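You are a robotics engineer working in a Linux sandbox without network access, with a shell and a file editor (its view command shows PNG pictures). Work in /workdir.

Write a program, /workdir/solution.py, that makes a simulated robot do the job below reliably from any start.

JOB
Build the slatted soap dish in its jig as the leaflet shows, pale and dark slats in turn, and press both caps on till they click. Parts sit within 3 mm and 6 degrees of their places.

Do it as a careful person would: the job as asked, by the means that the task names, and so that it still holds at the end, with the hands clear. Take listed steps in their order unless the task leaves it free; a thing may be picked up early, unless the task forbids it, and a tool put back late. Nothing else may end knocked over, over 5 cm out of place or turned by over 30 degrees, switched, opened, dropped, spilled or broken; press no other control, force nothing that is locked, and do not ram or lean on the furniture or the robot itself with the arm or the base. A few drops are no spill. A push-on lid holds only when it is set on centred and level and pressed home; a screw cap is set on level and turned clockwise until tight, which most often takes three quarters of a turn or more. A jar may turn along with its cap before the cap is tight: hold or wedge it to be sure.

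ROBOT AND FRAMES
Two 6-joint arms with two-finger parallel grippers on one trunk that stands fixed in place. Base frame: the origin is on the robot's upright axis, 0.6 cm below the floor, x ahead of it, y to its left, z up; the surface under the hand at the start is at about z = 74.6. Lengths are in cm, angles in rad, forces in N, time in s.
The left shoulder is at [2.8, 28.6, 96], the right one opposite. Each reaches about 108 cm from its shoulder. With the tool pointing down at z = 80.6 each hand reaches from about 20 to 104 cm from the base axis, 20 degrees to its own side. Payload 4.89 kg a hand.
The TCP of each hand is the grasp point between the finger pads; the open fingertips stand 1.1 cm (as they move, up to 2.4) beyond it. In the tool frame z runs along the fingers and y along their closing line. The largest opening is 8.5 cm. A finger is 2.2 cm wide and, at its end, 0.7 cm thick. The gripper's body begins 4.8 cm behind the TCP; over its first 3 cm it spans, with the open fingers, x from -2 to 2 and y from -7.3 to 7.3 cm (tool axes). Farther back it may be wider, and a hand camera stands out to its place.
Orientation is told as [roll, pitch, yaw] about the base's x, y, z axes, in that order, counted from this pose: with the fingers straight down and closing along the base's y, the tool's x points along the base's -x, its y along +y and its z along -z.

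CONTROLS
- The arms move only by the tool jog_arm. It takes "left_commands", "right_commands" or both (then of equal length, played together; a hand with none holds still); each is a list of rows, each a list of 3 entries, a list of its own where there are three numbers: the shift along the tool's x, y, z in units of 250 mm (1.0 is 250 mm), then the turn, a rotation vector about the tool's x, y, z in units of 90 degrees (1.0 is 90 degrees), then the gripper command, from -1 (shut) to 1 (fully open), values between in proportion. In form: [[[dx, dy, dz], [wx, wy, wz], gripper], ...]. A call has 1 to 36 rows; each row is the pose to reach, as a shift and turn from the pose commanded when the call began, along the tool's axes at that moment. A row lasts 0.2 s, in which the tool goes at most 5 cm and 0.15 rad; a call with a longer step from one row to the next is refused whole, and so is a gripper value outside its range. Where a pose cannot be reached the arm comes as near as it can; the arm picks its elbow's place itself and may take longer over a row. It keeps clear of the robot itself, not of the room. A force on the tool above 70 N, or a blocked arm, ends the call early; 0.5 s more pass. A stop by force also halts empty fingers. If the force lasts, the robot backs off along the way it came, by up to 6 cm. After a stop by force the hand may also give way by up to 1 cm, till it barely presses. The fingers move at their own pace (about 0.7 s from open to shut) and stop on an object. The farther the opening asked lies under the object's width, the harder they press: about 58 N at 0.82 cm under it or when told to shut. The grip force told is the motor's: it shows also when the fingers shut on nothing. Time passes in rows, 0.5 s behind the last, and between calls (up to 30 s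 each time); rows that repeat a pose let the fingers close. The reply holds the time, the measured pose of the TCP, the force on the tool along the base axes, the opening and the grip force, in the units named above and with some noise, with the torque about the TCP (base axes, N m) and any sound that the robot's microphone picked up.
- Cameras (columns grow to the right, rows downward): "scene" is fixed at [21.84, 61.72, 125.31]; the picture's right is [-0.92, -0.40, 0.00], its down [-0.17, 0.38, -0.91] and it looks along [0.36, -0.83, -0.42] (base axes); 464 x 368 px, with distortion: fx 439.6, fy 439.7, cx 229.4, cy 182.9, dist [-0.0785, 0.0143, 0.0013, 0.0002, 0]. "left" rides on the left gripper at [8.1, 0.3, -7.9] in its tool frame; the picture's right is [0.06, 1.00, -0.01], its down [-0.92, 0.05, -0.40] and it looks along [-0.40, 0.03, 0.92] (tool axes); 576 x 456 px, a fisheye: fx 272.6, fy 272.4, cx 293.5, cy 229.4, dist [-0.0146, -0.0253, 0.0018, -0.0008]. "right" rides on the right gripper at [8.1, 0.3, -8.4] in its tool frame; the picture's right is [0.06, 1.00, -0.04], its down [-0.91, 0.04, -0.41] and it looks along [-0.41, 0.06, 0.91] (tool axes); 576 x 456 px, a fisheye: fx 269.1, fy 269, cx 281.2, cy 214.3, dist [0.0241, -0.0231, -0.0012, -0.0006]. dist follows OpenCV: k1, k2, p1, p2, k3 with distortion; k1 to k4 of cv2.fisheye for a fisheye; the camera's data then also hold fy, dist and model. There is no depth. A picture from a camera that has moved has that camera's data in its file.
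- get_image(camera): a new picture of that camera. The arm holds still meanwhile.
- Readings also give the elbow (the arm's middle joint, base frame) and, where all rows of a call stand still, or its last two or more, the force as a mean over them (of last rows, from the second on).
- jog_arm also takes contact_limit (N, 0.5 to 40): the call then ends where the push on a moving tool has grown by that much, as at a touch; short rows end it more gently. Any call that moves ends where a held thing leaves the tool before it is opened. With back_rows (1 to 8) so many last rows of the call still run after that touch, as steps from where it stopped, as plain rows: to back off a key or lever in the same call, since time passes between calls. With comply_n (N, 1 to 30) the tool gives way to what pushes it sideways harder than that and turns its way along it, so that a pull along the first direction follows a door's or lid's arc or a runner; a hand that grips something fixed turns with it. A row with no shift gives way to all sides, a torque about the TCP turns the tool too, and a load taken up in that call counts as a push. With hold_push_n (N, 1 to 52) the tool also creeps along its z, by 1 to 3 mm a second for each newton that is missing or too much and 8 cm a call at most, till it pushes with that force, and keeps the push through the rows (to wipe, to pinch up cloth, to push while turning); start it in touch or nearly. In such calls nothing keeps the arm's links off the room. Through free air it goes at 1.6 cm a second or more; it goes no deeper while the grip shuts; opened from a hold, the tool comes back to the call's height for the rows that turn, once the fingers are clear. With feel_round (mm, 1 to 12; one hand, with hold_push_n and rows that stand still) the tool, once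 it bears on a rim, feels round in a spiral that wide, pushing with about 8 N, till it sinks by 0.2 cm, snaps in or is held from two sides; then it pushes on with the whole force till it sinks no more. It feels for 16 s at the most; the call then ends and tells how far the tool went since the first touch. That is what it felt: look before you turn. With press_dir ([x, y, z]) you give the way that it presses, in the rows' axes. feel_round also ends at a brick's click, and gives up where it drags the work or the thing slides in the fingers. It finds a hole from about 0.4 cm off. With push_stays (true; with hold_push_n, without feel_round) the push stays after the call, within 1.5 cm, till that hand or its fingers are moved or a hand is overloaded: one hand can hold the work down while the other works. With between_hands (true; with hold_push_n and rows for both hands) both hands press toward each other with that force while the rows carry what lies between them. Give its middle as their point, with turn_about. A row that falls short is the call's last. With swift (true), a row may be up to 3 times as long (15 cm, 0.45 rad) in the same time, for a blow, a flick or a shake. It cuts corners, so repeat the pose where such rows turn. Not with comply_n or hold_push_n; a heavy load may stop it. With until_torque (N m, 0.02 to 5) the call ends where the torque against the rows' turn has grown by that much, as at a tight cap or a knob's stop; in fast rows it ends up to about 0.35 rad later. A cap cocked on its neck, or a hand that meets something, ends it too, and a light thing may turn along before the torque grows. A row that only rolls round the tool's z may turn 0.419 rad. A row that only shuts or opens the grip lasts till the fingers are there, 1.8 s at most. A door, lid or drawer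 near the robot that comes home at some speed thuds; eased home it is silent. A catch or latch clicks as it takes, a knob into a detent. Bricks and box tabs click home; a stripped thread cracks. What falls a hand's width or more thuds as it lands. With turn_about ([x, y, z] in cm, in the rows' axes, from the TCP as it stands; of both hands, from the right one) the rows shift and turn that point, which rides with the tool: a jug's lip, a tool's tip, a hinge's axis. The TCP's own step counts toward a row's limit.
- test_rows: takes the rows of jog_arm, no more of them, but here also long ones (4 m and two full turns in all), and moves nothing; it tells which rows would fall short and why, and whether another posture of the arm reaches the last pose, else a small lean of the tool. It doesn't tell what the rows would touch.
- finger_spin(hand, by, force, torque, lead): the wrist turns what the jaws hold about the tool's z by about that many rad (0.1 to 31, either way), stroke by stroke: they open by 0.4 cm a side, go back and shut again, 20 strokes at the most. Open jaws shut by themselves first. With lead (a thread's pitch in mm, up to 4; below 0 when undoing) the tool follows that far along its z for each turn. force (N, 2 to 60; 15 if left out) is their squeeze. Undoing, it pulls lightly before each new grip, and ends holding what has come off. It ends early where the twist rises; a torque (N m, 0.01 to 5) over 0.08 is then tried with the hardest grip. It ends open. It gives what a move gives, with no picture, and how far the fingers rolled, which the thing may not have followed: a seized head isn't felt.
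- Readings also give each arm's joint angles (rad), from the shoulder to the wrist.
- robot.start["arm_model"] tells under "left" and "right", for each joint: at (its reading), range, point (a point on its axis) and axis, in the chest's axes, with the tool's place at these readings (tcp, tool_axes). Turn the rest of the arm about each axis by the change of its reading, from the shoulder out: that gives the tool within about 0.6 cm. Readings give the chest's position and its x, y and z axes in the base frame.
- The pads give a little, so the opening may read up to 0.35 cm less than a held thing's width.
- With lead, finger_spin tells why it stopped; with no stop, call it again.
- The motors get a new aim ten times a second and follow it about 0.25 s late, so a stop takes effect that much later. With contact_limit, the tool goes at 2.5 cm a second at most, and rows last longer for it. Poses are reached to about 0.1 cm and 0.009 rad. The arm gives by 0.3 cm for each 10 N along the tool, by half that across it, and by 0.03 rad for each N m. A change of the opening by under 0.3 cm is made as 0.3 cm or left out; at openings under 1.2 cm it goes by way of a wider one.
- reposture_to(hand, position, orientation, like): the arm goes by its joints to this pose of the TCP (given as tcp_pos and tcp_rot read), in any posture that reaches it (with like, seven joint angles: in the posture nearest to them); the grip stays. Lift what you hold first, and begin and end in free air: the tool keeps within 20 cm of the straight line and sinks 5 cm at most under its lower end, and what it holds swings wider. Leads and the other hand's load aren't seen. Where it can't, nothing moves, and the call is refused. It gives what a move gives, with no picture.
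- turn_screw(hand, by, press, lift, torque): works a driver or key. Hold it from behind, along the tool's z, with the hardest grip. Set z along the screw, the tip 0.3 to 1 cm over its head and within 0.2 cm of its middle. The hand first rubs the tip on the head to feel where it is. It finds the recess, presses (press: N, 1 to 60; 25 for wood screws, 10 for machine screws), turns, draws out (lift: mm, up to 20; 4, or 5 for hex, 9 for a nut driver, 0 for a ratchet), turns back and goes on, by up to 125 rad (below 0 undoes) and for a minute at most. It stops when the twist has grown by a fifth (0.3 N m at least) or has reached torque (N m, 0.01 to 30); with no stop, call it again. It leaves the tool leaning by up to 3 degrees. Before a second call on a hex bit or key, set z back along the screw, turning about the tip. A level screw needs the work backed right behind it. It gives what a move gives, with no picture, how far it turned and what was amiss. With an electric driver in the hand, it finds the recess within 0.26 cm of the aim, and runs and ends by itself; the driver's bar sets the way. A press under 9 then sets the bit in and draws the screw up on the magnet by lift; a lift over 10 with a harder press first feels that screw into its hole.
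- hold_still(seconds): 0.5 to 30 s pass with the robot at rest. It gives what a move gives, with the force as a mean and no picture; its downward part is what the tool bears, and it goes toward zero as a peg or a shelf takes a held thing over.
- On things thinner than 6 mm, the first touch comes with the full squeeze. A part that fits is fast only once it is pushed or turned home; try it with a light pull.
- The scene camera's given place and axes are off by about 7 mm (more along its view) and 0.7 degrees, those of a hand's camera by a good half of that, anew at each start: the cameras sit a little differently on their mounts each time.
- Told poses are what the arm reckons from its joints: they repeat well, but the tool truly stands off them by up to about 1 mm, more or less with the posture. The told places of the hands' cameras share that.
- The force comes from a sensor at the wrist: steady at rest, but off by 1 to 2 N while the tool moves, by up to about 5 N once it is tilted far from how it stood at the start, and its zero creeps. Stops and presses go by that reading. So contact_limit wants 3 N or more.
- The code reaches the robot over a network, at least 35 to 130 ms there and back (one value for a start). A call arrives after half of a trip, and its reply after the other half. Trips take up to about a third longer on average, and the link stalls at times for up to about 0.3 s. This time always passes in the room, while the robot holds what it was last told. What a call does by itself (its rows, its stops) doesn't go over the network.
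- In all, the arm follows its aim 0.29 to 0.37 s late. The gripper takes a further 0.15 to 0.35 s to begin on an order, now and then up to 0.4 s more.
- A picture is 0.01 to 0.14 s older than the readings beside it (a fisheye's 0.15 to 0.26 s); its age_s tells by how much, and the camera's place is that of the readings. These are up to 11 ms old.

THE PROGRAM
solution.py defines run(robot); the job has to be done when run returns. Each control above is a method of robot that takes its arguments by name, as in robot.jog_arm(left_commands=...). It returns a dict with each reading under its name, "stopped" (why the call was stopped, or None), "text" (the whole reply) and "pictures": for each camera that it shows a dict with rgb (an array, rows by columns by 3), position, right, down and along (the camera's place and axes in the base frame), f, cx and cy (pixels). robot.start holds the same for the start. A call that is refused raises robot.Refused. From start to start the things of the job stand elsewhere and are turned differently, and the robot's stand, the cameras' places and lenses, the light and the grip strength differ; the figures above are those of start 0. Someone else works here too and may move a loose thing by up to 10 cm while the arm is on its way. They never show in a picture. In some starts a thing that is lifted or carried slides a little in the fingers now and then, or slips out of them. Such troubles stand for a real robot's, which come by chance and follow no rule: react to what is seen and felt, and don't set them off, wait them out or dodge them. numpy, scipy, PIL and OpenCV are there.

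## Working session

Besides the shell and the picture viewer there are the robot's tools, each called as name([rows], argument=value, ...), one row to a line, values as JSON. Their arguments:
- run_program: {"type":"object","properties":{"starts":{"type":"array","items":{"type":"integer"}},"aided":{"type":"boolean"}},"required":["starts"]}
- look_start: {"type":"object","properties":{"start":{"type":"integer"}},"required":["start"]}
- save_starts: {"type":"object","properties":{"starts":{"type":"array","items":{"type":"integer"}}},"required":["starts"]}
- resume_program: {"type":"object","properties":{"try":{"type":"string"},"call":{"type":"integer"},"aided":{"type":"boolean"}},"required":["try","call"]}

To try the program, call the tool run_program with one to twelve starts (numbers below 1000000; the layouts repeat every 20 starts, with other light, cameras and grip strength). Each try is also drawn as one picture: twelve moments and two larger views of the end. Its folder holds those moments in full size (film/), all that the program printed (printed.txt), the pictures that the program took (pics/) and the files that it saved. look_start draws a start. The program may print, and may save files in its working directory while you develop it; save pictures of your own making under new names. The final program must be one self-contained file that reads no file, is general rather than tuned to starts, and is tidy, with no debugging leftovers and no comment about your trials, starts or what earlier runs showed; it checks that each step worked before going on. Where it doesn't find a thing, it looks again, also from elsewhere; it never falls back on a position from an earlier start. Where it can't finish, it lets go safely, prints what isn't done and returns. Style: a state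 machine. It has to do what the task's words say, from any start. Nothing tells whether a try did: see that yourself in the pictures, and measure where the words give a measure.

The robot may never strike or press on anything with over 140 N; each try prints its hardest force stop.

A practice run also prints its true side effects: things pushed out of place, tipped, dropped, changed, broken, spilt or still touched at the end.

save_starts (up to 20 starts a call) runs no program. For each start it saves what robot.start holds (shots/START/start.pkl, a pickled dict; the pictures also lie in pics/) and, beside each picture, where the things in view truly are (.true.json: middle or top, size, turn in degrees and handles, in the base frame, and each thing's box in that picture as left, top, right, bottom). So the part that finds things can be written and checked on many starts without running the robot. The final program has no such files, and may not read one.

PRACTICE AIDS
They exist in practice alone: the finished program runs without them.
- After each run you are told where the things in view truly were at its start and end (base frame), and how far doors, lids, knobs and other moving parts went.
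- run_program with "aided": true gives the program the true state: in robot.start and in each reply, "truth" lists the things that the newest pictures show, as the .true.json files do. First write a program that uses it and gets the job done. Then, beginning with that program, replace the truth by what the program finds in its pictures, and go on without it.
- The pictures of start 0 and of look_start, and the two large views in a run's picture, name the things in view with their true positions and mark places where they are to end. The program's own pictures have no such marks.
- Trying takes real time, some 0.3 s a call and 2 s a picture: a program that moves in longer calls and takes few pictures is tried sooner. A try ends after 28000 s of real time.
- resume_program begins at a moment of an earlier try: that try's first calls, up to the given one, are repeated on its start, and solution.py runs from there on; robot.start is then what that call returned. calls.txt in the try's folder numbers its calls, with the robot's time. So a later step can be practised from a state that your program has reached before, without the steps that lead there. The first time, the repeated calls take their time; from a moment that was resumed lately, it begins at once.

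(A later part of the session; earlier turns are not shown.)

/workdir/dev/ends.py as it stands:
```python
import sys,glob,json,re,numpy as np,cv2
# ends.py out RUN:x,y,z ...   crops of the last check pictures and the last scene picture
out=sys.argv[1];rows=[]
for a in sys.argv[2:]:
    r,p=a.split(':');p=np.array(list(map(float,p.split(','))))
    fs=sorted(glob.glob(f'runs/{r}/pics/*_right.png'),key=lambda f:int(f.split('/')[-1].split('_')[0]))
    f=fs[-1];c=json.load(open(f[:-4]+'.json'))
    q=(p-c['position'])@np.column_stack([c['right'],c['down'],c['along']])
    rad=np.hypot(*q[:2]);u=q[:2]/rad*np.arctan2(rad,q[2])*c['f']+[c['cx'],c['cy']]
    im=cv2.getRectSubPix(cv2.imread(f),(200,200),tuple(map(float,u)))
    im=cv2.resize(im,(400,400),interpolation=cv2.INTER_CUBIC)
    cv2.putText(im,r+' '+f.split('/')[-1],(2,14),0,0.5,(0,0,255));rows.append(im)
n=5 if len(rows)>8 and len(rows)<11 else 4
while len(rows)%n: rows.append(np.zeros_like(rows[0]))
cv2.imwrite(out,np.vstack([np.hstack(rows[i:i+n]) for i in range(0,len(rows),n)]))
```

run_program(starts=[48120,7361,90422,15583,663104,2745,371008,52212,808074,4496,129957,66339])

```text
start 48120: the program ran to its end; ended at 750 s after 411 calls; force stops 0; side effects: none; picture: runs/017_start48120/film.png
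truly, at the start (base frame, cm): spacer bead middle [47.6, 0.4, 75.1], turned -53.0 degrees; spacer bead middle [60.5, 17.2, 75.9], turned -104.0 degrees; pale slat middle [59.6, -34.4, 76.0], turned -34.0 degrees; spacer bead middle [61.6, -18.0, 75.9], turned -75.0 degrees; spacer bead middle [77.6, -7.3, 75.9], turned -110.0 degrees; dark slat middle [46.1, -45.7, 75.9], turned 136.0 degrees; spacer bead middle [59.1, -8.8, 75.9], turned 85.0 degrees; spacer bead middle [78.1, -10.5, 75.9], turned -15.0 degrees; pale slat middle [70.9, -32.6, 76.0], turned 58.0 degrees; spacer bead middle [74.1, 4.1, 75.9], turned -46.0 degrees; spacer bead middle [54.3, 4.9, 75.9], turned -153.0 degrees; dark slat middle [75.3, -49.3, 76.0], turned 90.0 degrees; dowel cap middle [66.8, 17.4, 76.2], turned -88.0 degrees; dowel cap middle [79.3, -18.6, 76.2], turned -25.0 degrees; dowelled slat middle [65.2, -20.9, 80.7], turned -94.0 degrees; soap dish work board middle [65.2, -20.9, 75.7], turned -94.0 degrees
truly, at the end (base frame, cm): spacer bead middle [65.0, -24.7, 81.2], turned -131.0 degrees; spacer bead middle [65.5, -16.9, 83.0], turned -108.0 degrees; pale slat middle [65.3, -20.8, 82.1], turned -93.0 degrees; spacer bead middle [65.0, -24.7, 83.0], turned 12.0 degrees; dark slat middle [65.2, -20.8, 83.9], turned 87.0 degrees; spacer bead middle [65.5, -16.9, 77.5], turned 78.0 degrees; pale slat middle [65.3, -20.8, 78.4], turned 86.0 degrees; spacer bead middle [65.0, -24.7, 79.3], turned -49.0 degrees; spacer bead middle [65.5, -16.9, 81.2], turned -157.0 degrees; dark slat middle [65.3, -20.8, 80.3], turned 87.0 degrees; dowel cap middle [65.0, -24.7, 85.3], turned -92.0 degrees; dowel cap middle [65.5, -16.9, 85.3], turned -28.0 degrees
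step 1: bead in place
step 2: bead in place
step 3: pale slat in place
step 4: bead in place
step 5: bead in place
step 6: dark slat in place
step 7: bead in place
step 8: bead in place
step 9: pale slat in place
step 10: bead in place
step 11: bead in place
step 12: dark slat in place
step 13: cap in place
step 14: cap in place
The soap dish is built.

start 7361: the program ran to its end; ended at 852 s after 488 calls; force stops 0; side effects: none; picture: runs/017_start7361/film.png
truly, at the start (base frame, cm): spacer bead middle [79.6, 19.2, 74.4], turned 8.0 degrees; spacer bead middle [67.3, 9.1, 74.4], turned 90.0 degrees; pale slat middle [67.5, -19.7, 74.4], turned 118.0 degrees; spacer bead middle [94.6, -5.0, 74.4], turned -76.0 degrees; spacer bead middle [82.5, 17.2, 74.4], turned 13.0 degrees; dark slat middle [68.0, -47.4, 74.4], turned 89.0 degrees; spacer bead middle [84.6, -14.5, 74.4], turned -109.0 degrees; spacer bead middle [81.5, 3.9, 74.4], turned -146.0 degrees; pale slat middle [90.2, -44.3, 74.4], turned -158.0 degrees; spacer bead middle [71.0, -0.7, 74.4], turned -86.0 degrees; spacer bead middle [73.8, -8.8, 74.4], turned -23.0 degrees; dark slat middle [85.4, -10.3, 74.4], turned -54.0 degrees; dowel cap middle [89.6, -21.4, 74.6], turned -155.0 degrees; dowel cap middle [83.4, 1.8, 74.6], turned 31.0 degrees; dowelled slat middle [80.2, -16.7, 78.9], turned -90.0 degrees; soap dish work board middle [80.2, -16.7, 74.2], turned -90.0 degrees
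truly, at the end (base frame, cm): spacer bead middle [80.3, -20.4, 81.1], turned 9.0 degrees; spacer bead middle [80.4, -20.4, 77.6], turned 90.0 degrees; pale slat middle [80.3, -16.8, 76.7], turned 90.0 degrees; spacer bead middle [80.4, -20.5, 79.4], turned -106.0 degrees; spacer bead middle [80.3, -13.1, 81.1], turned 14.0 degrees; dark slat middle [80.3, -16.8, 78.5], turned 90.0 degrees; spacer bead middle [80.3, -13.1, 79.4], turned -23.0 degrees; spacer bead middle [80.3, -13.1, 77.6], turned -159.0 degrees; pale slat middle [80.4, -16.8, 80.2], turned -90.0 degrees; spacer bead middle [80.4, -20.5, 75.9], turned -84.0 degrees; spacer bead middle [80.3, -13.1, 75.9], turned -18.0 degrees; dark slat middle [80.3, -16.8, 82.0], turned -90.0 degrees; dowel cap middle [80.3, -13.0, 83.3], turned -154.0 degrees; dowel cap middle [80.4, -20.4, 83.3], turned 31.0 degrees
step 1: bead in place
step 2: bead in place
step 3: pale slat in place
step 4: bead in place
step 5: bead in place
step 6: dark slat in place
step 7: bead in place
step 8: bead in place
step 9: pale slat in place
step 10: bead in place
step 11: bead in place
step 12: dark slat in place
step 13: cap in place
step 14: cap in place
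The soap dish is built.

start 90422: the program ran to its end; ended at 999 s after 581 calls; force stops 0; side effects: none; picture: runs/017_start90422/film.png
truly, at the start (base frame, cm): spacer bead middle [89.1, 4.3, 74.6], turned 13.0 degrees; spacer bead middle [92.3, -28.1, 74.6], turned 132.0 degrees; pale slat middle [66.5, -47.2, 74.7], turned -101.0 degrees; spacer bead middle [74.2, -2.9, 74.6], turned 48.0 degrees; spacer bead middle [70.8, -32.0, 74.6], turned -126.0 degrees; dark slat middle [88.2, -44.7, 74.7], turned -3.0 degrees; spacer bead middle [76.5, -13.1, 74.6], turned -8.0 degrees; spacer bead middle [63.6, -23.8, 73.7], turned 107.0 degrees; pale slat middle [75.7, -59.7, 74.7], turned -110.0 degrees; spacer bead middle [91.2, -37.7, 74.6], turned 172.0 degrees; spacer bead middle [74.4, 5.0, 74.6], turned 141.0 degrees; dark slat middle [89.4, -52.2, 74.7], turned -46.0 degrees; dowel cap middle [88.2, -25.4, 74.8], turned 76.0 degrees; dowel cap middle [98.1, -34.4, 74.8], turned -131.0 degrees; dowelled slat middle [82.2, -29.1, 79.5], turned -94.0 degrees; soap dish work board middle [82.2, -29.1, 74.4], turned -94.0 degrees
truly, at the end (base frame, cm): spacer bead middle [81.9, -33.0, 81.8], turned 56.0 degrees; spacer bead middle [82.6, -25.0, 76.2], turned 126.0 degrees; pale slat middle [82.2, -29.1, 77.1], turned -94.0 degrees; spacer bead middle [82.5, -25.1, 79.9], turned 44.0 degrees; spacer bead middle [82.0, -33.1, 76.2], turned -122.0 degrees; dark slat middle [82.3, -29.1, 82.8], turned 86.0 degrees; spacer bead middle [82.5, -25.1, 78.1], turned -50.0 degrees; spacer bead middle [82.0, -33.0, 79.9], turned -165.0 degrees; pale slat middle [82.2, -29.1, 80.9], turned -95.0 degrees; spacer bead middle [81.9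, -33.0, 78.1], turned 165.0 degrees; spacer bead middle [82.6, -25.1, 81.8], turned 137.0 degrees; dark slat middle [82.2, -29.1, 79.0], turned -95.0 degrees; dowel cap middle [82.5, -25.1, 84.1], turned 19.0 degrees; dowel cap middle [81.9, -33.0, 84.1], turned -135.0 degrees
step 1, GRASP: the bead is no longer where it was
step 1: bead in place
step 2: bead in place
step 3: pale slat in place
step 4: bead in place
step 5: bead in place
step 6, AIM: stopped in row 12 (right hand): the held thing left the tool; the commanded pose is now the measured one
step 6, AIM: stopped in row 8 (right hand): the held thing left the tool; the commanded pose is now the measured one
step 6: dark slat in place
step 7: bead in place
step 8: bead in place
step 9: pale slat in place
step 10: bead in place
step 11, AIM: stopped in row 14 (right hand): the held thing left the tool; the commanded pose is now the measured one
step 11: bead in place
step 12: dark slat in place
step 13: cap in place
step 14: cap in place
The soap dish is built.

start 15583: the program ran to its end; ended at 818 s after 494 calls; force stops 0; side effects: none; picture: runs/017_start15583/film.png
truly, at the start (base frame, cm): spacer bead middle [65.8, 31.8, 74.4], turned -150.0 degrees; spacer bead middle [85.5, -3.0, 74.4], turned -168.0 degrees; pale slat middle [72.8, -29.1, 74.4], turned 47.0 degrees; spacer bead middle [62.3, 3.4, 74.4], turned -85.0 degrees; spacer bead middle [61.9, -1.1, 74.4], turned 178.0 degrees; dark slat middle [57.2, -12.3, 74.4], turned -173.0 degrees; spacer bead middle [57.3, -8.7, 74.4], turned -92.0 degrees; spacer bead middle [76.4, 33.2, 74.4], turned -168.0 degrees; pale slat middle [82.5, -14.5, 74.4], turned 16.0 degrees; spacer bead middle [81.1, -2.9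, 74.4], turned 114.0 degrees; spacer bead middle [80.9, 13.4, 74.4], turned 24.0 degrees; dark slat middle [82.0, -23.9, 74.4], turned -27.0 degrees; dowel cap middle [65.9, -2.7, 74.6], turned 8.0 degrees; dowel cap middle [59.7, 32.9, 74.6], turned -21.0 degrees; dowelled slat middle [73.0, -5.3, 79.2], turned -88.0 degrees; soap dish work board middle [73.0, -5.3, 74.2], turned -88.0 degrees
truly, at the end (base frame, cm): spacer bead middle [73.0, -1.4, 81.4], turned -152.0 degrees; spacer bead middle [73.2, -9.1, 77.8], turned -164.0 degrees; pale slat middle [73.0, -5.4, 80.5], turned 92.0 degrees; spacer bead middle [73.0, -1.4, 77.8], turned -83.0 degrees; spacer bead middle [73.2, -9.2, 75.9], turned -177.0 degrees; dark slat middle [73.0, -5.3, 82.4], turned -88.0 degrees; spacer bead middle [72.9, -1.4, 79.6], turned -89.0 degrees; spacer bead middle [73.3, -9.2, 81.4], turned -164.0 degrees; pale slat middle [73.1, -5.3, 76.9], turned 92.0 degrees; spacer bead middle [72.9, -1.4, 75.9], turned 112.0 degrees; spacer bead middle [73.3, -9.2, 79.6], turned 24.0 degrees; dark slat middle [73.1, -5.3, 78.7], turned -88.0 degrees; dowel cap middle [72.9, -1.4, 83.7], turned 69.0 degrees; dowel cap middle [73.2, -9.2, 83.7], turned -20.0 degrees
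step 1: bead in place
step 2: bead in place
step 3: pale slat in place
step 4: bead in place
step 5: bead in place
step 6: dark slat in place
step 7: bead in place
step 8: bead in place
step 9: pale slat in place
step 10: bead in place
step 11: bead in place
step 12: dark slat in place
step 13: cap in place
step 14: cap in place
The soap dish is built.

start 663104: the program ran to its end; ended at 737 s after 442 calls; force stops 0; side effects: none; picture: runs/017_start663104/film.png
truly, at the start (base frame, cm): spacer bead middle [84.5, -22.6, 74.5], turned -57.0 degrees; spacer bead middle [66.7, 10.1, 74.5], turned -32.0 degrees; pale slat middle [83.7, -59.8, 74.5], turned -96.0 degrees; spacer bead middle [61.4, -0.5, 74.5], turned -72.0 degrees; spacer bead middle [76.2, -40.6, 74.5], turned -21.0 degrees; dark slat middle [86.2, -42.4, 74.5], turned 72.0 degrees; spacer bead middle [71.5, -25.3, 74.5], turned 153.0 degrees; spacer bead middle [64.7, -27.3, 74.5], turned -61.0 degrees; pale slat middle [61.4, -44.9, 74.5], turned 115.0 degrees; spacer bead middle [61.1, -32.1, 74.5], turned -90.0 degrees; spacer bead middle [87.6, -12.0, 74.5], turned -34.0 degrees; dark slat middle [84.5, -29.1, 74.5], turned -30.0 degrees; dowel cap middle [64.7, -34.5, 74.7], turned -85.0 degrees; dowel cap middle [65.0, -7.4, 74.7], turned 13.0 degrees; dowelled slat middle [75.1, -28.6, 79.1], turned -92.0 degrees; soap dish work board middle [75.1, -28.6, 74.2], turned -92.0 degrees
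truly, at the end (base frame, cm): spacer bead middle [75.3, -24.9, 81.4], turned -33.0 degrees; pale slat middle [75.2, -28.7, 80.5], turned -92.0 degrees; spacer bead middle [75.3, -24.9, 79.6], turned -72.0 degrees; spacer bead middle [75.4, -24.9, 76.0], turned -26.0 degrees; dark slat middle [75.1, -28.7, 82.3], turned 88.0 degrees; spacer bead middle [75.1, -32.4, 81.4], turned -115.0 degrees; spacer bead middle [75.3, -24.9, 77.8], turned -75.0 degrees; pale slat middle [75.2, -28.7, 76.9], turned 88.0 degrees; spacer bead middle [75.1, -32.4, 77.8], turned -92.0 degrees; spacer bead middle [75.0, -32.4, 79.6], turned -16.0 degrees; dark slat middle [75.2, -28.7, 78.7], turned -92.0 degrees; dowel cap middle [75.3, -24.8, 83.5], turned -87.0 degrees; dowel cap middle [75.0, -32.4, 83.5], turned 11.0 degrees
step 1: bead in place
step 2: bead in place
step 3: pale slat in place
step 4: bead in place
step 5: bead in place
step 6: dark slat in place
step 7, AIM: stopped in row 4 (right hand): the held thing left the tool; the commanded pose is now the measured one
step 7: bead in place
step 8: bead in place
step 9: pale slat in place
step 10: bead in place
step 11: bead in place
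step 12: dark slat in place
step 13: cap in place
step 14: cap in place
The soap dish is built.

start 2745: the program ran to its end; ended at 1020 s after 601 calls; force stops 0; side effects: none; picture: runs/017_start2745/film.png
truly, at the start (base frame, cm): spacer bead middle [70.2, 1.0, 75.0], turned -31.0 degrees; spacer bead middle [93.0, -30.5, 75.0], turned 97.0 degrees; pale slat middle [88.0, -56.8, 75.0], turned 33.0 degrees; spacer bead middle [83.3, 10.8, 75.0], turned -47.0 degrees; spacer bead middle [86.9, -29.8, 75.0], turned 166.0 degrees; dark slat middle [77.1, -41.1, 75.0], turned -137.0 degrees; spacer bead middle [72.3, 8.2, 75.0], turned -82.0 degrees; spacer bead middle [83.8, 5.8, 75.0], turned 86.0 degrees; pale slat middle [69.3, -37.3, 75.0], turned 117.0 degrees; spacer bead middle [91.8, -0.2, 75.0], turned -162.0 degrees; spacer bead middle [87.8, -15.9, 75.0], turned 61.0 degrees; dark slat middle [69.5, -22.4, 75.0], turned 134.0 degrees; dowel cap middle [76.6, 10.5, 75.2], turned 163.0 degrees; dowel cap middle [94.2, -16.8, 75.2], turned -138.0 degrees; dowelled slat middle [82.3, -28.6, 79.8], turned -96.0 degrees; soap dish work board middle [82.3, -28.6, 74.8], turned -96.0 degrees
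truly, at the end (base frame, cm): spacer bead middle [82.8, -24.7, 78.4], turned -35.0 degrees; spacer bead middle [81.9, -32.6, 76.6], turned 98.0 degrees; pale slat middle [82.4, -28.7, 81.2], turned 84.0 degrees; spacer bead middle [82.8, -24.7, 82.2], turned -60.0 degrees; spacer bead middle [82.8, -24.7, 76.6], turned 87.0 degrees; dark slat middle [82.4, -28.7, 79.4], turned -96.0 degrees; spacer bead middle [82.0, -32.6, 78.4], turned -88.0 degrees; spacer bead middle [82.0, -32.6, 80.3], turned 54.0 degrees; pale slat middle [82.4, -28.7, 77.5], turned 84.0 degrees; spacer bead middle [82.0, -32.5, 82.2], turned -163.0 degrees; spacer bead middle [82.8, -24.7, 80.3], turned 62.0 degrees; dark slat middle [82.4, -28.6, 83.1], turned 84.0 degrees; dowel cap middle [82.8, -24.7, 84.5], turned 157.0 degrees; dowel cap middle [82.0, -32.6, 84.5], turned 177.0 degrees
step 1: bead in place
step 2, GRASP: the bead is no longer where it was
step 2: bead in place
step 3: pale slat in place
step 4: bead in place
step 5: bead in place
step 6: dark slat in place
step 7: bead in place
step 8, THREAD: stopped in row 5 (right hand): the held thing left the tool; the commanded pose is now the measured one
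step 8, CHECK: the bead is not seen in its place
step 8: bead in place
step 9: pale slat in place
step 10: bead in place
step 11: bead in place
step 12: dark slat in place
step 13: cap in place
step 14, SET_DOWN: stopped in row 7 (right hand): the held thing left the tool; the commanded pose is now the measured one
step 14: cap in place
The soap dish is built.

start 371008: the program ran to its end; ended at 910 s after 514 calls; force stops 0; side effects: none; picture: runs/017_start371008/film.png
truly, at the start (base frame, cm): spacer bead middle [58.4, -13.3, 75.4], turned -123.0 degrees; spacer bead middle [66.0, -19.9, 76.3], turned -81.0 degrees; pale slat middle [74.4, -44.1, 76.3], turned 79.0 degrees; spacer bead middle [65.7, -37.6, 76.3], turned 174.0 degrees; spacer bead middle [61.2, -14.2, 76.3], turned -150.0 degrees; dark slat middle [67.0, -26.0, 76.3], turned 144.0 degrees; spacer bead middle [80.5, 9.4, 76.3], turned -61.0 degrees; spacer bead middle [68.7, 10.8, 76.3], turned 8.0 degrees; pale slat middle [68.9, -57.8, 76.3], turned -87.0 degrees; spacer bead middle [84.7, -30.8, 76.3], turned 134.0 degrees; spacer bead middle [72.6, 8.4, 76.3], turned 58.0 degrees; dark slat middle [57.0, -41.5, 76.3], turned 36.0 degrees; dowel cap middle [91.1, -4.4, 76.5], turned -167.0 degrees; dowel cap middle [56.4, -28.4, 75.6], turned 40.0 degrees; dowelled slat middle [75.3, -25.5, 81.1], turned -97.0 degrees; soap dish work board middle [75.3, -25.5, 76.0], turned -97.0 degrees
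truly, at the end (base frame, cm): spacer bead middle [74.9, -29.4, 81.5], turned 154.0 degrees; spacer bead middle [75.9, -21.5, 77.9], turned -83.0 degrees; pale slat middle [75.5, -25.5, 78.8], turned 83.0 degrees; spacer bead middle [75.0, -29.4, 77.9], turned 163.0 degrees; spacer bead middle [75.9, -21.5, 79.7], turned 158.0 degrees; dark slat middle [75.4, -25.5, 80.6], turned 83.0 degrees; spacer bead middle [75.9, -21.6, 83.4], turned -70.0 degrees; spacer bead middle [75.9, -21.6, 81.5], turned 1.0 degrees; pale slat middle [75.4, -25.5, 82.5], turned -97.0 degrees; spacer bead middle [74.9, -29.4, 83.4], turned 95.0 degrees; spacer bead middle [75.0, -29.4, 79.7], turned 52.0 degrees; dark slat middle [75.4, -25.5, 84.3], turned 83.0 degrees; dowel cap middle [74.9, -29.4, 85.6], turned -173.0 degrees; dowel cap middle [75.9, -21.6, 85.6], turned -41.0 degrees
step 1, AIM: stopped in row 13 (right hand): the held thing left the tool; the commanded pose is now the measured one
step 1: bead in place
step 2: bead in place
step 3: pale slat in place
step 4: bead in place
step 5: bead in place
step 6: dark slat in place
step 7: bead in place
step 8: bead in place
step 9: pale slat in place
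step 10: bead in place
step 11: bead in place
step 12: dark slat in place
step 13: cap in place
step 14: cap in place
The soap dish is built.

start 52212: the program ran to its end; ended at 920 s after 542 calls; force stops 0; side effects: none; picture: runs/017_start52212/film.png
truly, at the start (base frame, cm): spacer bead middle [82.6, 12.9, 75.9], turned 89.0 degrees; spacer bead middle [86.9, -30.5, 75.9], turned -101.0 degrees; pale slat middle [74.8, -21.4, 75.9], turned 104.0 degrees; spacer bead middle [69.6, -20.2, 75.9], turned 106.0 degrees; spacer bead middle [69.2, 1.4, 75.9], turned -122.0 degrees; dark slat middle [71.8, -44.6, 75.9], turned -76.0 degrees; spacer bead middle [78.0, 9.3, 75.9], turned 51.0 degrees; spacer bead middle [80.4, 15.7, 75.9], turned -114.0 degrees; pale slat middle [97.5, -40.3, 75.9], turned 83.0 degrees; spacer bead middle [65.5, -24.5, 75.0], turned 147.0 degrees; spacer bead middle [82.8, -2.2, 75.9], turned 132.0 degrees; dark slat middle [96.4, -25.5, 75.9], turned 80.0 degrees; dowel cap middle [93.1, -7.5, 76.1], turned -100.0 degrees; dowel cap middle [66.4, -0.3, 76.1], turned -112.0 degrees; dowelled slat middle [83.3, -14.7, 80.6], turned -83.0 degrees; soap dish work board middle [83.3, -14.7, 75.6], turned -83.0 degrees
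truly, at the end (base frame, cm): spacer bead middle [82.9, -10.8, 82.9], turned 96.0 degrees; spacer bead middle [83.8, -18.5, 77.4], turned -105.0 degrees; pale slat middle [83.4, -14.7, 78.3], turned 96.0 degrees; spacer bead middle [82.9, -10.8, 79.2], turned 113.0 degrees; spacer bead middle [83.8, -18.5, 79.2], turned -86.0 degrees; dark slat middle [83.4, -14.7, 80.1], turned -83.0 degrees; spacer bead middle [82.9, -10.8, 81.1], turned 58.0 degrees; spacer bead middle [83.8, -18.5, 82.9], turned -106.0 degrees; pale slat middle [83.4, -14.7, 82.0], turned 97.0 degrees; spacer bead middle [83.8, -18.5, 81.1], turned -132.0 degrees; spacer bead middle [82.9, -10.8, 77.4], turned 119.0 degrees; dark slat middle [83.4, -14.7, 83.8], turned 97.0 degrees; dowel cap middle [83.8, -18.5, 85.1], turned -76.0 degrees; dowel cap middle [82.9, -10.8, 85.1], turned -105.0 degrees
step 1: bead in place
step 2: bead in place
step 3, GRASP: the pale slat is no longer where it was
step 3: pale slat in place
step 4: bead in place
step 5: bead in place
step 6: dark slat in place
step 7: bead in place
step 8: bead in place
step 9: pale slat in place
step 10: bead in place
step 11: bead in place
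step 12: dark slat in place
step 13: cap in place
step 14: cap in place
The soap dish is built.

start 808074: the program ran to its end; ended at 701 s after 428 calls; force stops 0; side effects: none; picture: runs/017_start808074/film.png
truly, at the start (base frame, cm): spacer bead middle [69.9, -13.0, 74.4], turned -52.0 degrees; spacer bead middle [66.8, -2.0, 74.4], turned -22.0 degrees; pale slat middle [52.9, -42.8, 74.4], turned -76.0 degrees; spacer bead middle [61.6, -6.7, 74.4], turned 19.0 degrees; spacer bead middle [54.8, 10.9, 74.4], turned -66.0 degrees; dark slat middle [57.0, -19.2, 74.4], turned -147.0 degrees; spacer bead middle [63.1, 6.5, 74.4], turned -120.0 degrees; spacer bead middle [52.2, 0.4, 74.4], turned -84.0 degrees; pale slat middle [78.5, -26.5, 74.4], turned -48.0 degrees; spacer bead middle [78.5, -14.7, 74.4], turned 109.0 degrees; spacer bead middle [56.0, -26.2, 74.4], turned 74.0 degrees; dark slat middle [71.9, -56.3, 74.4], turned 88.0 degrees; dowel cap middle [53.9, -2.6, 74.6], turned -12.0 degrees; dowel cap middle [77.4, -11.8, 74.6], turned -88.0 degrees; dowelled slat middle [66.9, -24.1, 78.9], turned -89.0 degrees; soap dish work board middle [66.9, -24.1, 74.1], turned -89.0 degrees
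truly, at the end (base frame, cm): spacer bead middle [66.9, -20.3, 75.8], turned -58.0 degrees; spacer bead middle [66.9, -20.4, 79.3], turned -22.0 degrees; pale slat middle [66.9, -24.1, 80.2], turned -90.0 degrees; spacer bead middle [67.0, -27.7, 77.6], turned 22.0 degrees; spacer bead middle [66.9, -27.8, 81.1], turned -66.0 degrees; dark slat middle [66.9, -24.1, 78.5], turned -90.0 degrees; spacer bead middle [66.9, -20.4, 81.1], turned -114.0 degrees; spacer bead middle [67.0, -27.8, 79.3], turned -84.0 degrees; pale slat middle [67.0, -24.1, 76.7], turned -89.0 degrees; spacer bead middle [66.9, -20.4, 77.6], turned 115.0 degrees; spacer bead middle [67.0, -27.8, 75.8], turned 74.0 degrees; dark slat middle [66.9, -24.1, 82.0], turned 90.0 degrees; dowel cap middle [67.0, -27.8, 83.3], turned -11.0 degrees; dowel cap middle [66.9, -20.3, 83.3], turned -87.0 degrees
step 1: bead in place
step 2: bead in place
step 3: pale slat in place
step 4: bead in place
step 5: bead in place
step 6: dark slat in place
step 7: bead in place
step 8: bead in place
step 9: pale slat in place
step 10: bead in place
step 11: bead in place
step 12: dark slat in place
step 13: cap in place
step 14: cap in place
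The soap dish is built.

start 4496: the program ran to its end; ended at 1062 s after 600 calls; force stops 0; side effects: none; picture: runs/017_start4496/film.png
truly, at the start (base frame, cm): spacer bead middle [92.6, -13.0, 75.4], turned 85.0 degrees; spacer bead middle [64.7, -28.5, 74.6], turned -89.0 degrees; pale slat middle [91.9, -22.9, 75.4], turned -168.0 degrees; spacer bead middle [82.2, 17.9, 75.4], turned 88.0 degrees; spacer bead middle [95.6, 13.4, 75.4], turned -5.0 degrees; dark slat middle [97.5, -34.1, 75.4], turned 105.0 degrees; spacer bead middle [90.2, 5.1, 75.4], turned -103.0 degrees; spacer bead middle [77.7, 22.9, 75.4], turned 167.0 degrees; pale slat middle [72.6, -9.0, 75.4], turned 106.0 degrees; spacer bead middle [64.4, -3.4, 74.6], turned -48.0 degrees; spacer bead middle [92.9, 20.5, 75.4], turned 137.0 degrees; dark slat middle [66.1, -42.0, 75.1], turned 106.0 degrees; dowel cap middle [77.5, 15.3, 75.6], turned 179.0 degrees; dowel cap middle [86.2, 20.9, 75.6], turned 150.0 degrees; dowelled slat middle [83.3, -14.3, 80.0], turned -89.0 degrees; soap dish work board middle [83.3, -14.3, 75.2], turned -89.0 degrees
truly, at the end (base frame, cm): pale slat middle [83.4, -14.2, 81.3], turned -89.0 degrees; spacer bead middle [83.4, -17.9, 82.2], turned 11.0 degrees; dark slat middle [83.3, -14.3, 79.5], turned 90.0 degrees; pale slat middle [83.4, -14.3, 77.8], turned 91.0 degrees; dark slat middle [83.4, -14.2, 83.0], turned 90.0 degrees; dowel cap middle [83.3, -10.5, 84.3], turned 180.0 degrees; dowel cap middle [83.4, -18.0, 84.4], turned 152.0 degrees
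step 1, GRASP: the bead is no longer where it was
step 1: bead in place
step 2: bead in place
step 3: pale slat in place
step 4: bead in place
step 5: bead in place
step 6: dark slat in place
step 7: bead in place
step 8: bead in place
step 9: pale slat in place
step 10: bead in place
step 11: bead in place
step 12: dark slat in place
step 13: cap in place
step 14: cap in place
The soap dish is built.

start 129957: the program ran to its end; ended at 762 s after 464 calls; force stops 0; side effects: none; picture: runs/017_start129957/film.png
truly, at the start (base frame, cm): spacer bead middle [60.3, 10.6, 75.1], turned -104.0 degrees; spacer bead middle [77.4, 1.4, 75.1], turned 145.0 degrees; pale slat middle [79.8, -19.6, 75.2], turned -75.0 degrees; spacer bead middle [54.2, 29.0, 75.1], turned 144.0 degrees; spacer bead middle [66.2, 7.6, 75.1], turned -51.0 degrees; dark slat middle [57.9, -31.6, 75.2], turned 107.0 degrees; spacer bead middle [63.8, 16.8, 75.1], turned 162.0 degrees; spacer bead middle [65.8, 34.0, 75.1], turned -59.0 degrees; pale slat middle [72.8, -9.2, 75.2], turned -81.0 degrees; spacer bead middle [51.6, 25.1, 75.1], turned -125.0 degrees; spacer bead middle [52.9, 19.1, 75.1], turned 106.0 degrees; dark slat middle [52.8, -3.4, 75.2], turned 94.0 degrees; dowel cap middle [65.7, 13.7, 75.3], turned 95.0 degrees; dowel cap middle [52.6, 13.4, 75.3], turned 169.0 degrees; dowelled slat middle [67.9, -3.4, 79.8], turned -86.0 degrees; soap dish work board middle [67.9, -3.4, 74.9], turned -86.0 degrees
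truly, at the end (base frame, cm): spacer bead middle [67.8, 0.6, 78.5], turned -101.0 degrees; spacer bead middle [68.2, -7.1, 76.6], turned 150.0 degrees; pale slat middle [68.0, -3.3, 77.6], turned -87.0 degrees; spacer bead middle [67.7, 0.6, 82.1], turned 148.0 degrees; spacer bead middle [67.7, 0.6, 76.6], turned -30.0 degrees; dark slat middle [68.0, -3.3, 83.0], turned 94.0 degrees; spacer bead middle [68.3, -7.1, 78.5], turned 164.0 degrees; spacer bead middle [68.2, -7.1, 82.1], turned -56.0 degrees; pale slat middle [68.0, -3.2, 81.2], turned -86.0 degrees; spacer bead middle [68.2, -7.1, 80.3], turned -121.0 degrees; spacer bead middle [67.8, 0.6, 80.3], turned 109.0 degrees; dark slat middle [68.0, -3.2, 79.4], turned 93.0 degrees; dowel cap middle [67.7, 0.6, 84.3], turned 99.0 degrees; dowel cap middle [68.2, -7.2, 84.3], turned 171.0 degrees
step 1: bead in place
step 2: bead in place
step 3: pale slat in place
step 4: bead in place
step 5: bead in place
step 6: dark slat in place
step 7: bead in place
step 8: bead in place
step 9: pale slat in place
step 10: bead in place
step 11: bead in place
step 12: dark slat in place
step 13: cap in place
step 14: cap in place
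The soap dish is built.

start 66339: the program ran to its end; ended at 723 s after 439 calls; force stops 0; side effects: none; picture: runs/017_start66339/film.png
truly, at the start (base frame, cm): spacer bead middle [83.4, 0.0, 74.3], turned -56.0 degrees; spacer bead middle [63.5, -10.4, 74.3], turned 73.0 degrees; pale slat middle [61.6, -33.1, 74.4], turned 101.0 degrees; spacer bead middle [76.3, 16.0, 74.3], turned -97.0 degrees; spacer bead middle [65.6, -2.4, 74.3], turned 155.0 degrees; dark slat middle [63.0, -17.5, 74.4], turned -37.0 degrees; spacer bead middle [84.3, -6.0, 74.3], turned 71.0 degrees; spacer bead middle [74.7, -20.1, 74.3], turned 131.0 degrees; pale slat middle [58.5, -6.0, 74.4], turned -55.0 degrees; spacer bead middle [83.9, -16.6, 74.3], turned -26.0 degrees; spacer bead middle [80.3, 5.7, 74.3], turned -178.0 degrees; dark slat middle [85.3, -24.2, 74.4], turned -176.0 degrees; dowel cap middle [87.1, 3.1, 74.6], turned 177.0 degrees; dowel cap middle [62.6, 27.3, 74.6], turned -58.0 degrees; dowelled slat middle [74.9, -9.8, 79.0], turned -87.0 degrees; soap dish work board middle [74.9, -9.8, 74.1], turned -87.0 degrees
truly, at the end (base frame, cm): spacer bead middle [74.9, -5.9, 79.5], turned -66.0 degrees; spacer bead middle [75.2, -13.5, 79.5], turned 69.0 degrees; pale slat middle [75.1, -9.7, 80.4], turned 93.0 degrees; spacer bead middle [75.2, -13.5, 81.3], turned -108.0 degrees; spacer bead middle [74.9, -5.9, 77.7], turned 161.0 degrees; dark slat middle [75.1, -9.8, 78.6], turned -87.0 degrees; spacer bead middle [75.2, -13.5, 77.7], turned 70.0 degrees; spacer bead middle [74.9, -5.8, 75.9], turned 128.0 degrees; pale slat middle [75.0, -9.8, 76.8], turned -87.0 degrees; spacer bead middle [75.2, -13.6, 75.9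], turned -21.0 degrees; spacer bead middle [74.8, -5.8, 81.3], turned -175.0 degrees; dark slat middle [75.0, -9.7, 82.2], turned -87.0 degrees; dowel cap middle [75.2, -13.5, 83.5], turned 164.0 degrees; dowel cap middle [74.8, -5.9, 83.5], turned -55.0 degrees
step 1: bead in place
step 2: bead in place
step 3: pale slat in place
step 4: bead in place
step 5: bead in place
step 6: dark slat in place
step 7: bead in place
step 8: bead in place
step 9: pale slat in place
step 10: bead in place
step 11: bead in place
step 12: dark slat in place
step 13: cap in place
step 14: cap in place
The soap dish is built.
```

```bash
cd /workdir; python dev/ends.py v/ends17.png 017_start48120:65.3,-20.8,81 017_start7361:80.3,-16.8,79 017_start90422:82.2,-29.1,79.5 017_start15583:73,-5.3,79 017_start663104:75.2,-28.7,79 017_start2745:82.4,-28.7,80 017_start371008:75.4,-25.5,81 017_start52212:83.4,-14.7,80.5 017_start808074:66.9,-24.1,79 017_start4496:83.4,-14.3,80 017_start129957:68,-3.3,80 017_start66339:75,-9.8,79; md5sum solution.py runs/017_start4496/solution.py; grep -c "left the tool" runs/017_*/printed.txt; tail -5 solution.py
```

```text
ca384d2df35cd5fc61166b3ca487af7c  solution.py
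ca384d2df35cd5fc61166b3ca487af7c  runs/017_start4496/solution.py
runs/017_start129957/printed.txt:0
runs/017_start15583/printed.txt:0
runs/017_start2745/printed.txt:2
runs/017_start371008/printed.txt:1
runs/017_start4496/printed.txt:0
runs/017_start48120/printed.txt:0
runs/017_start52212/printed.txt:0
runs/017_start663104/printed.txt:1
runs/017_start66339/printed.txt:0
runs/017_start7361/printed.txt:0
runs/017_start808074/printed.txt:0
runs/017_start90422/printed.txt:3
        return State.END


def run(robot):
    Job(robot).run()
```

View /workdir/v/ends17.png

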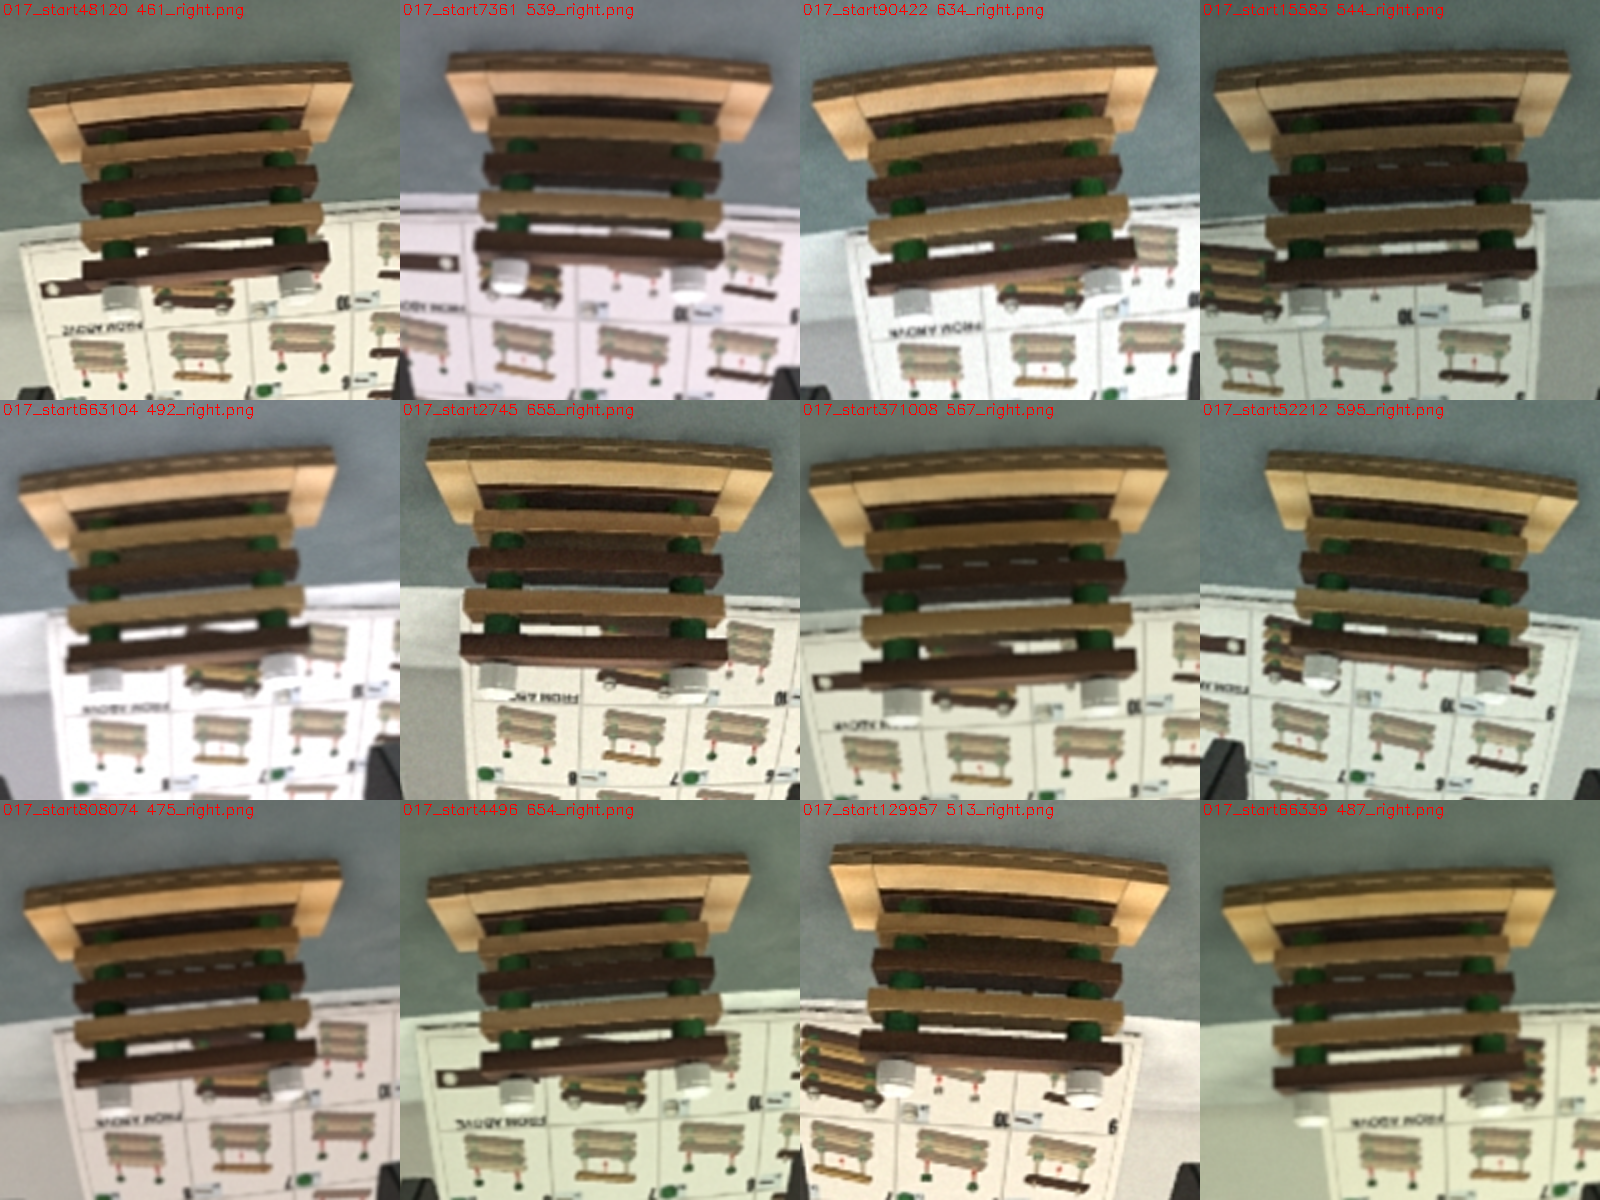

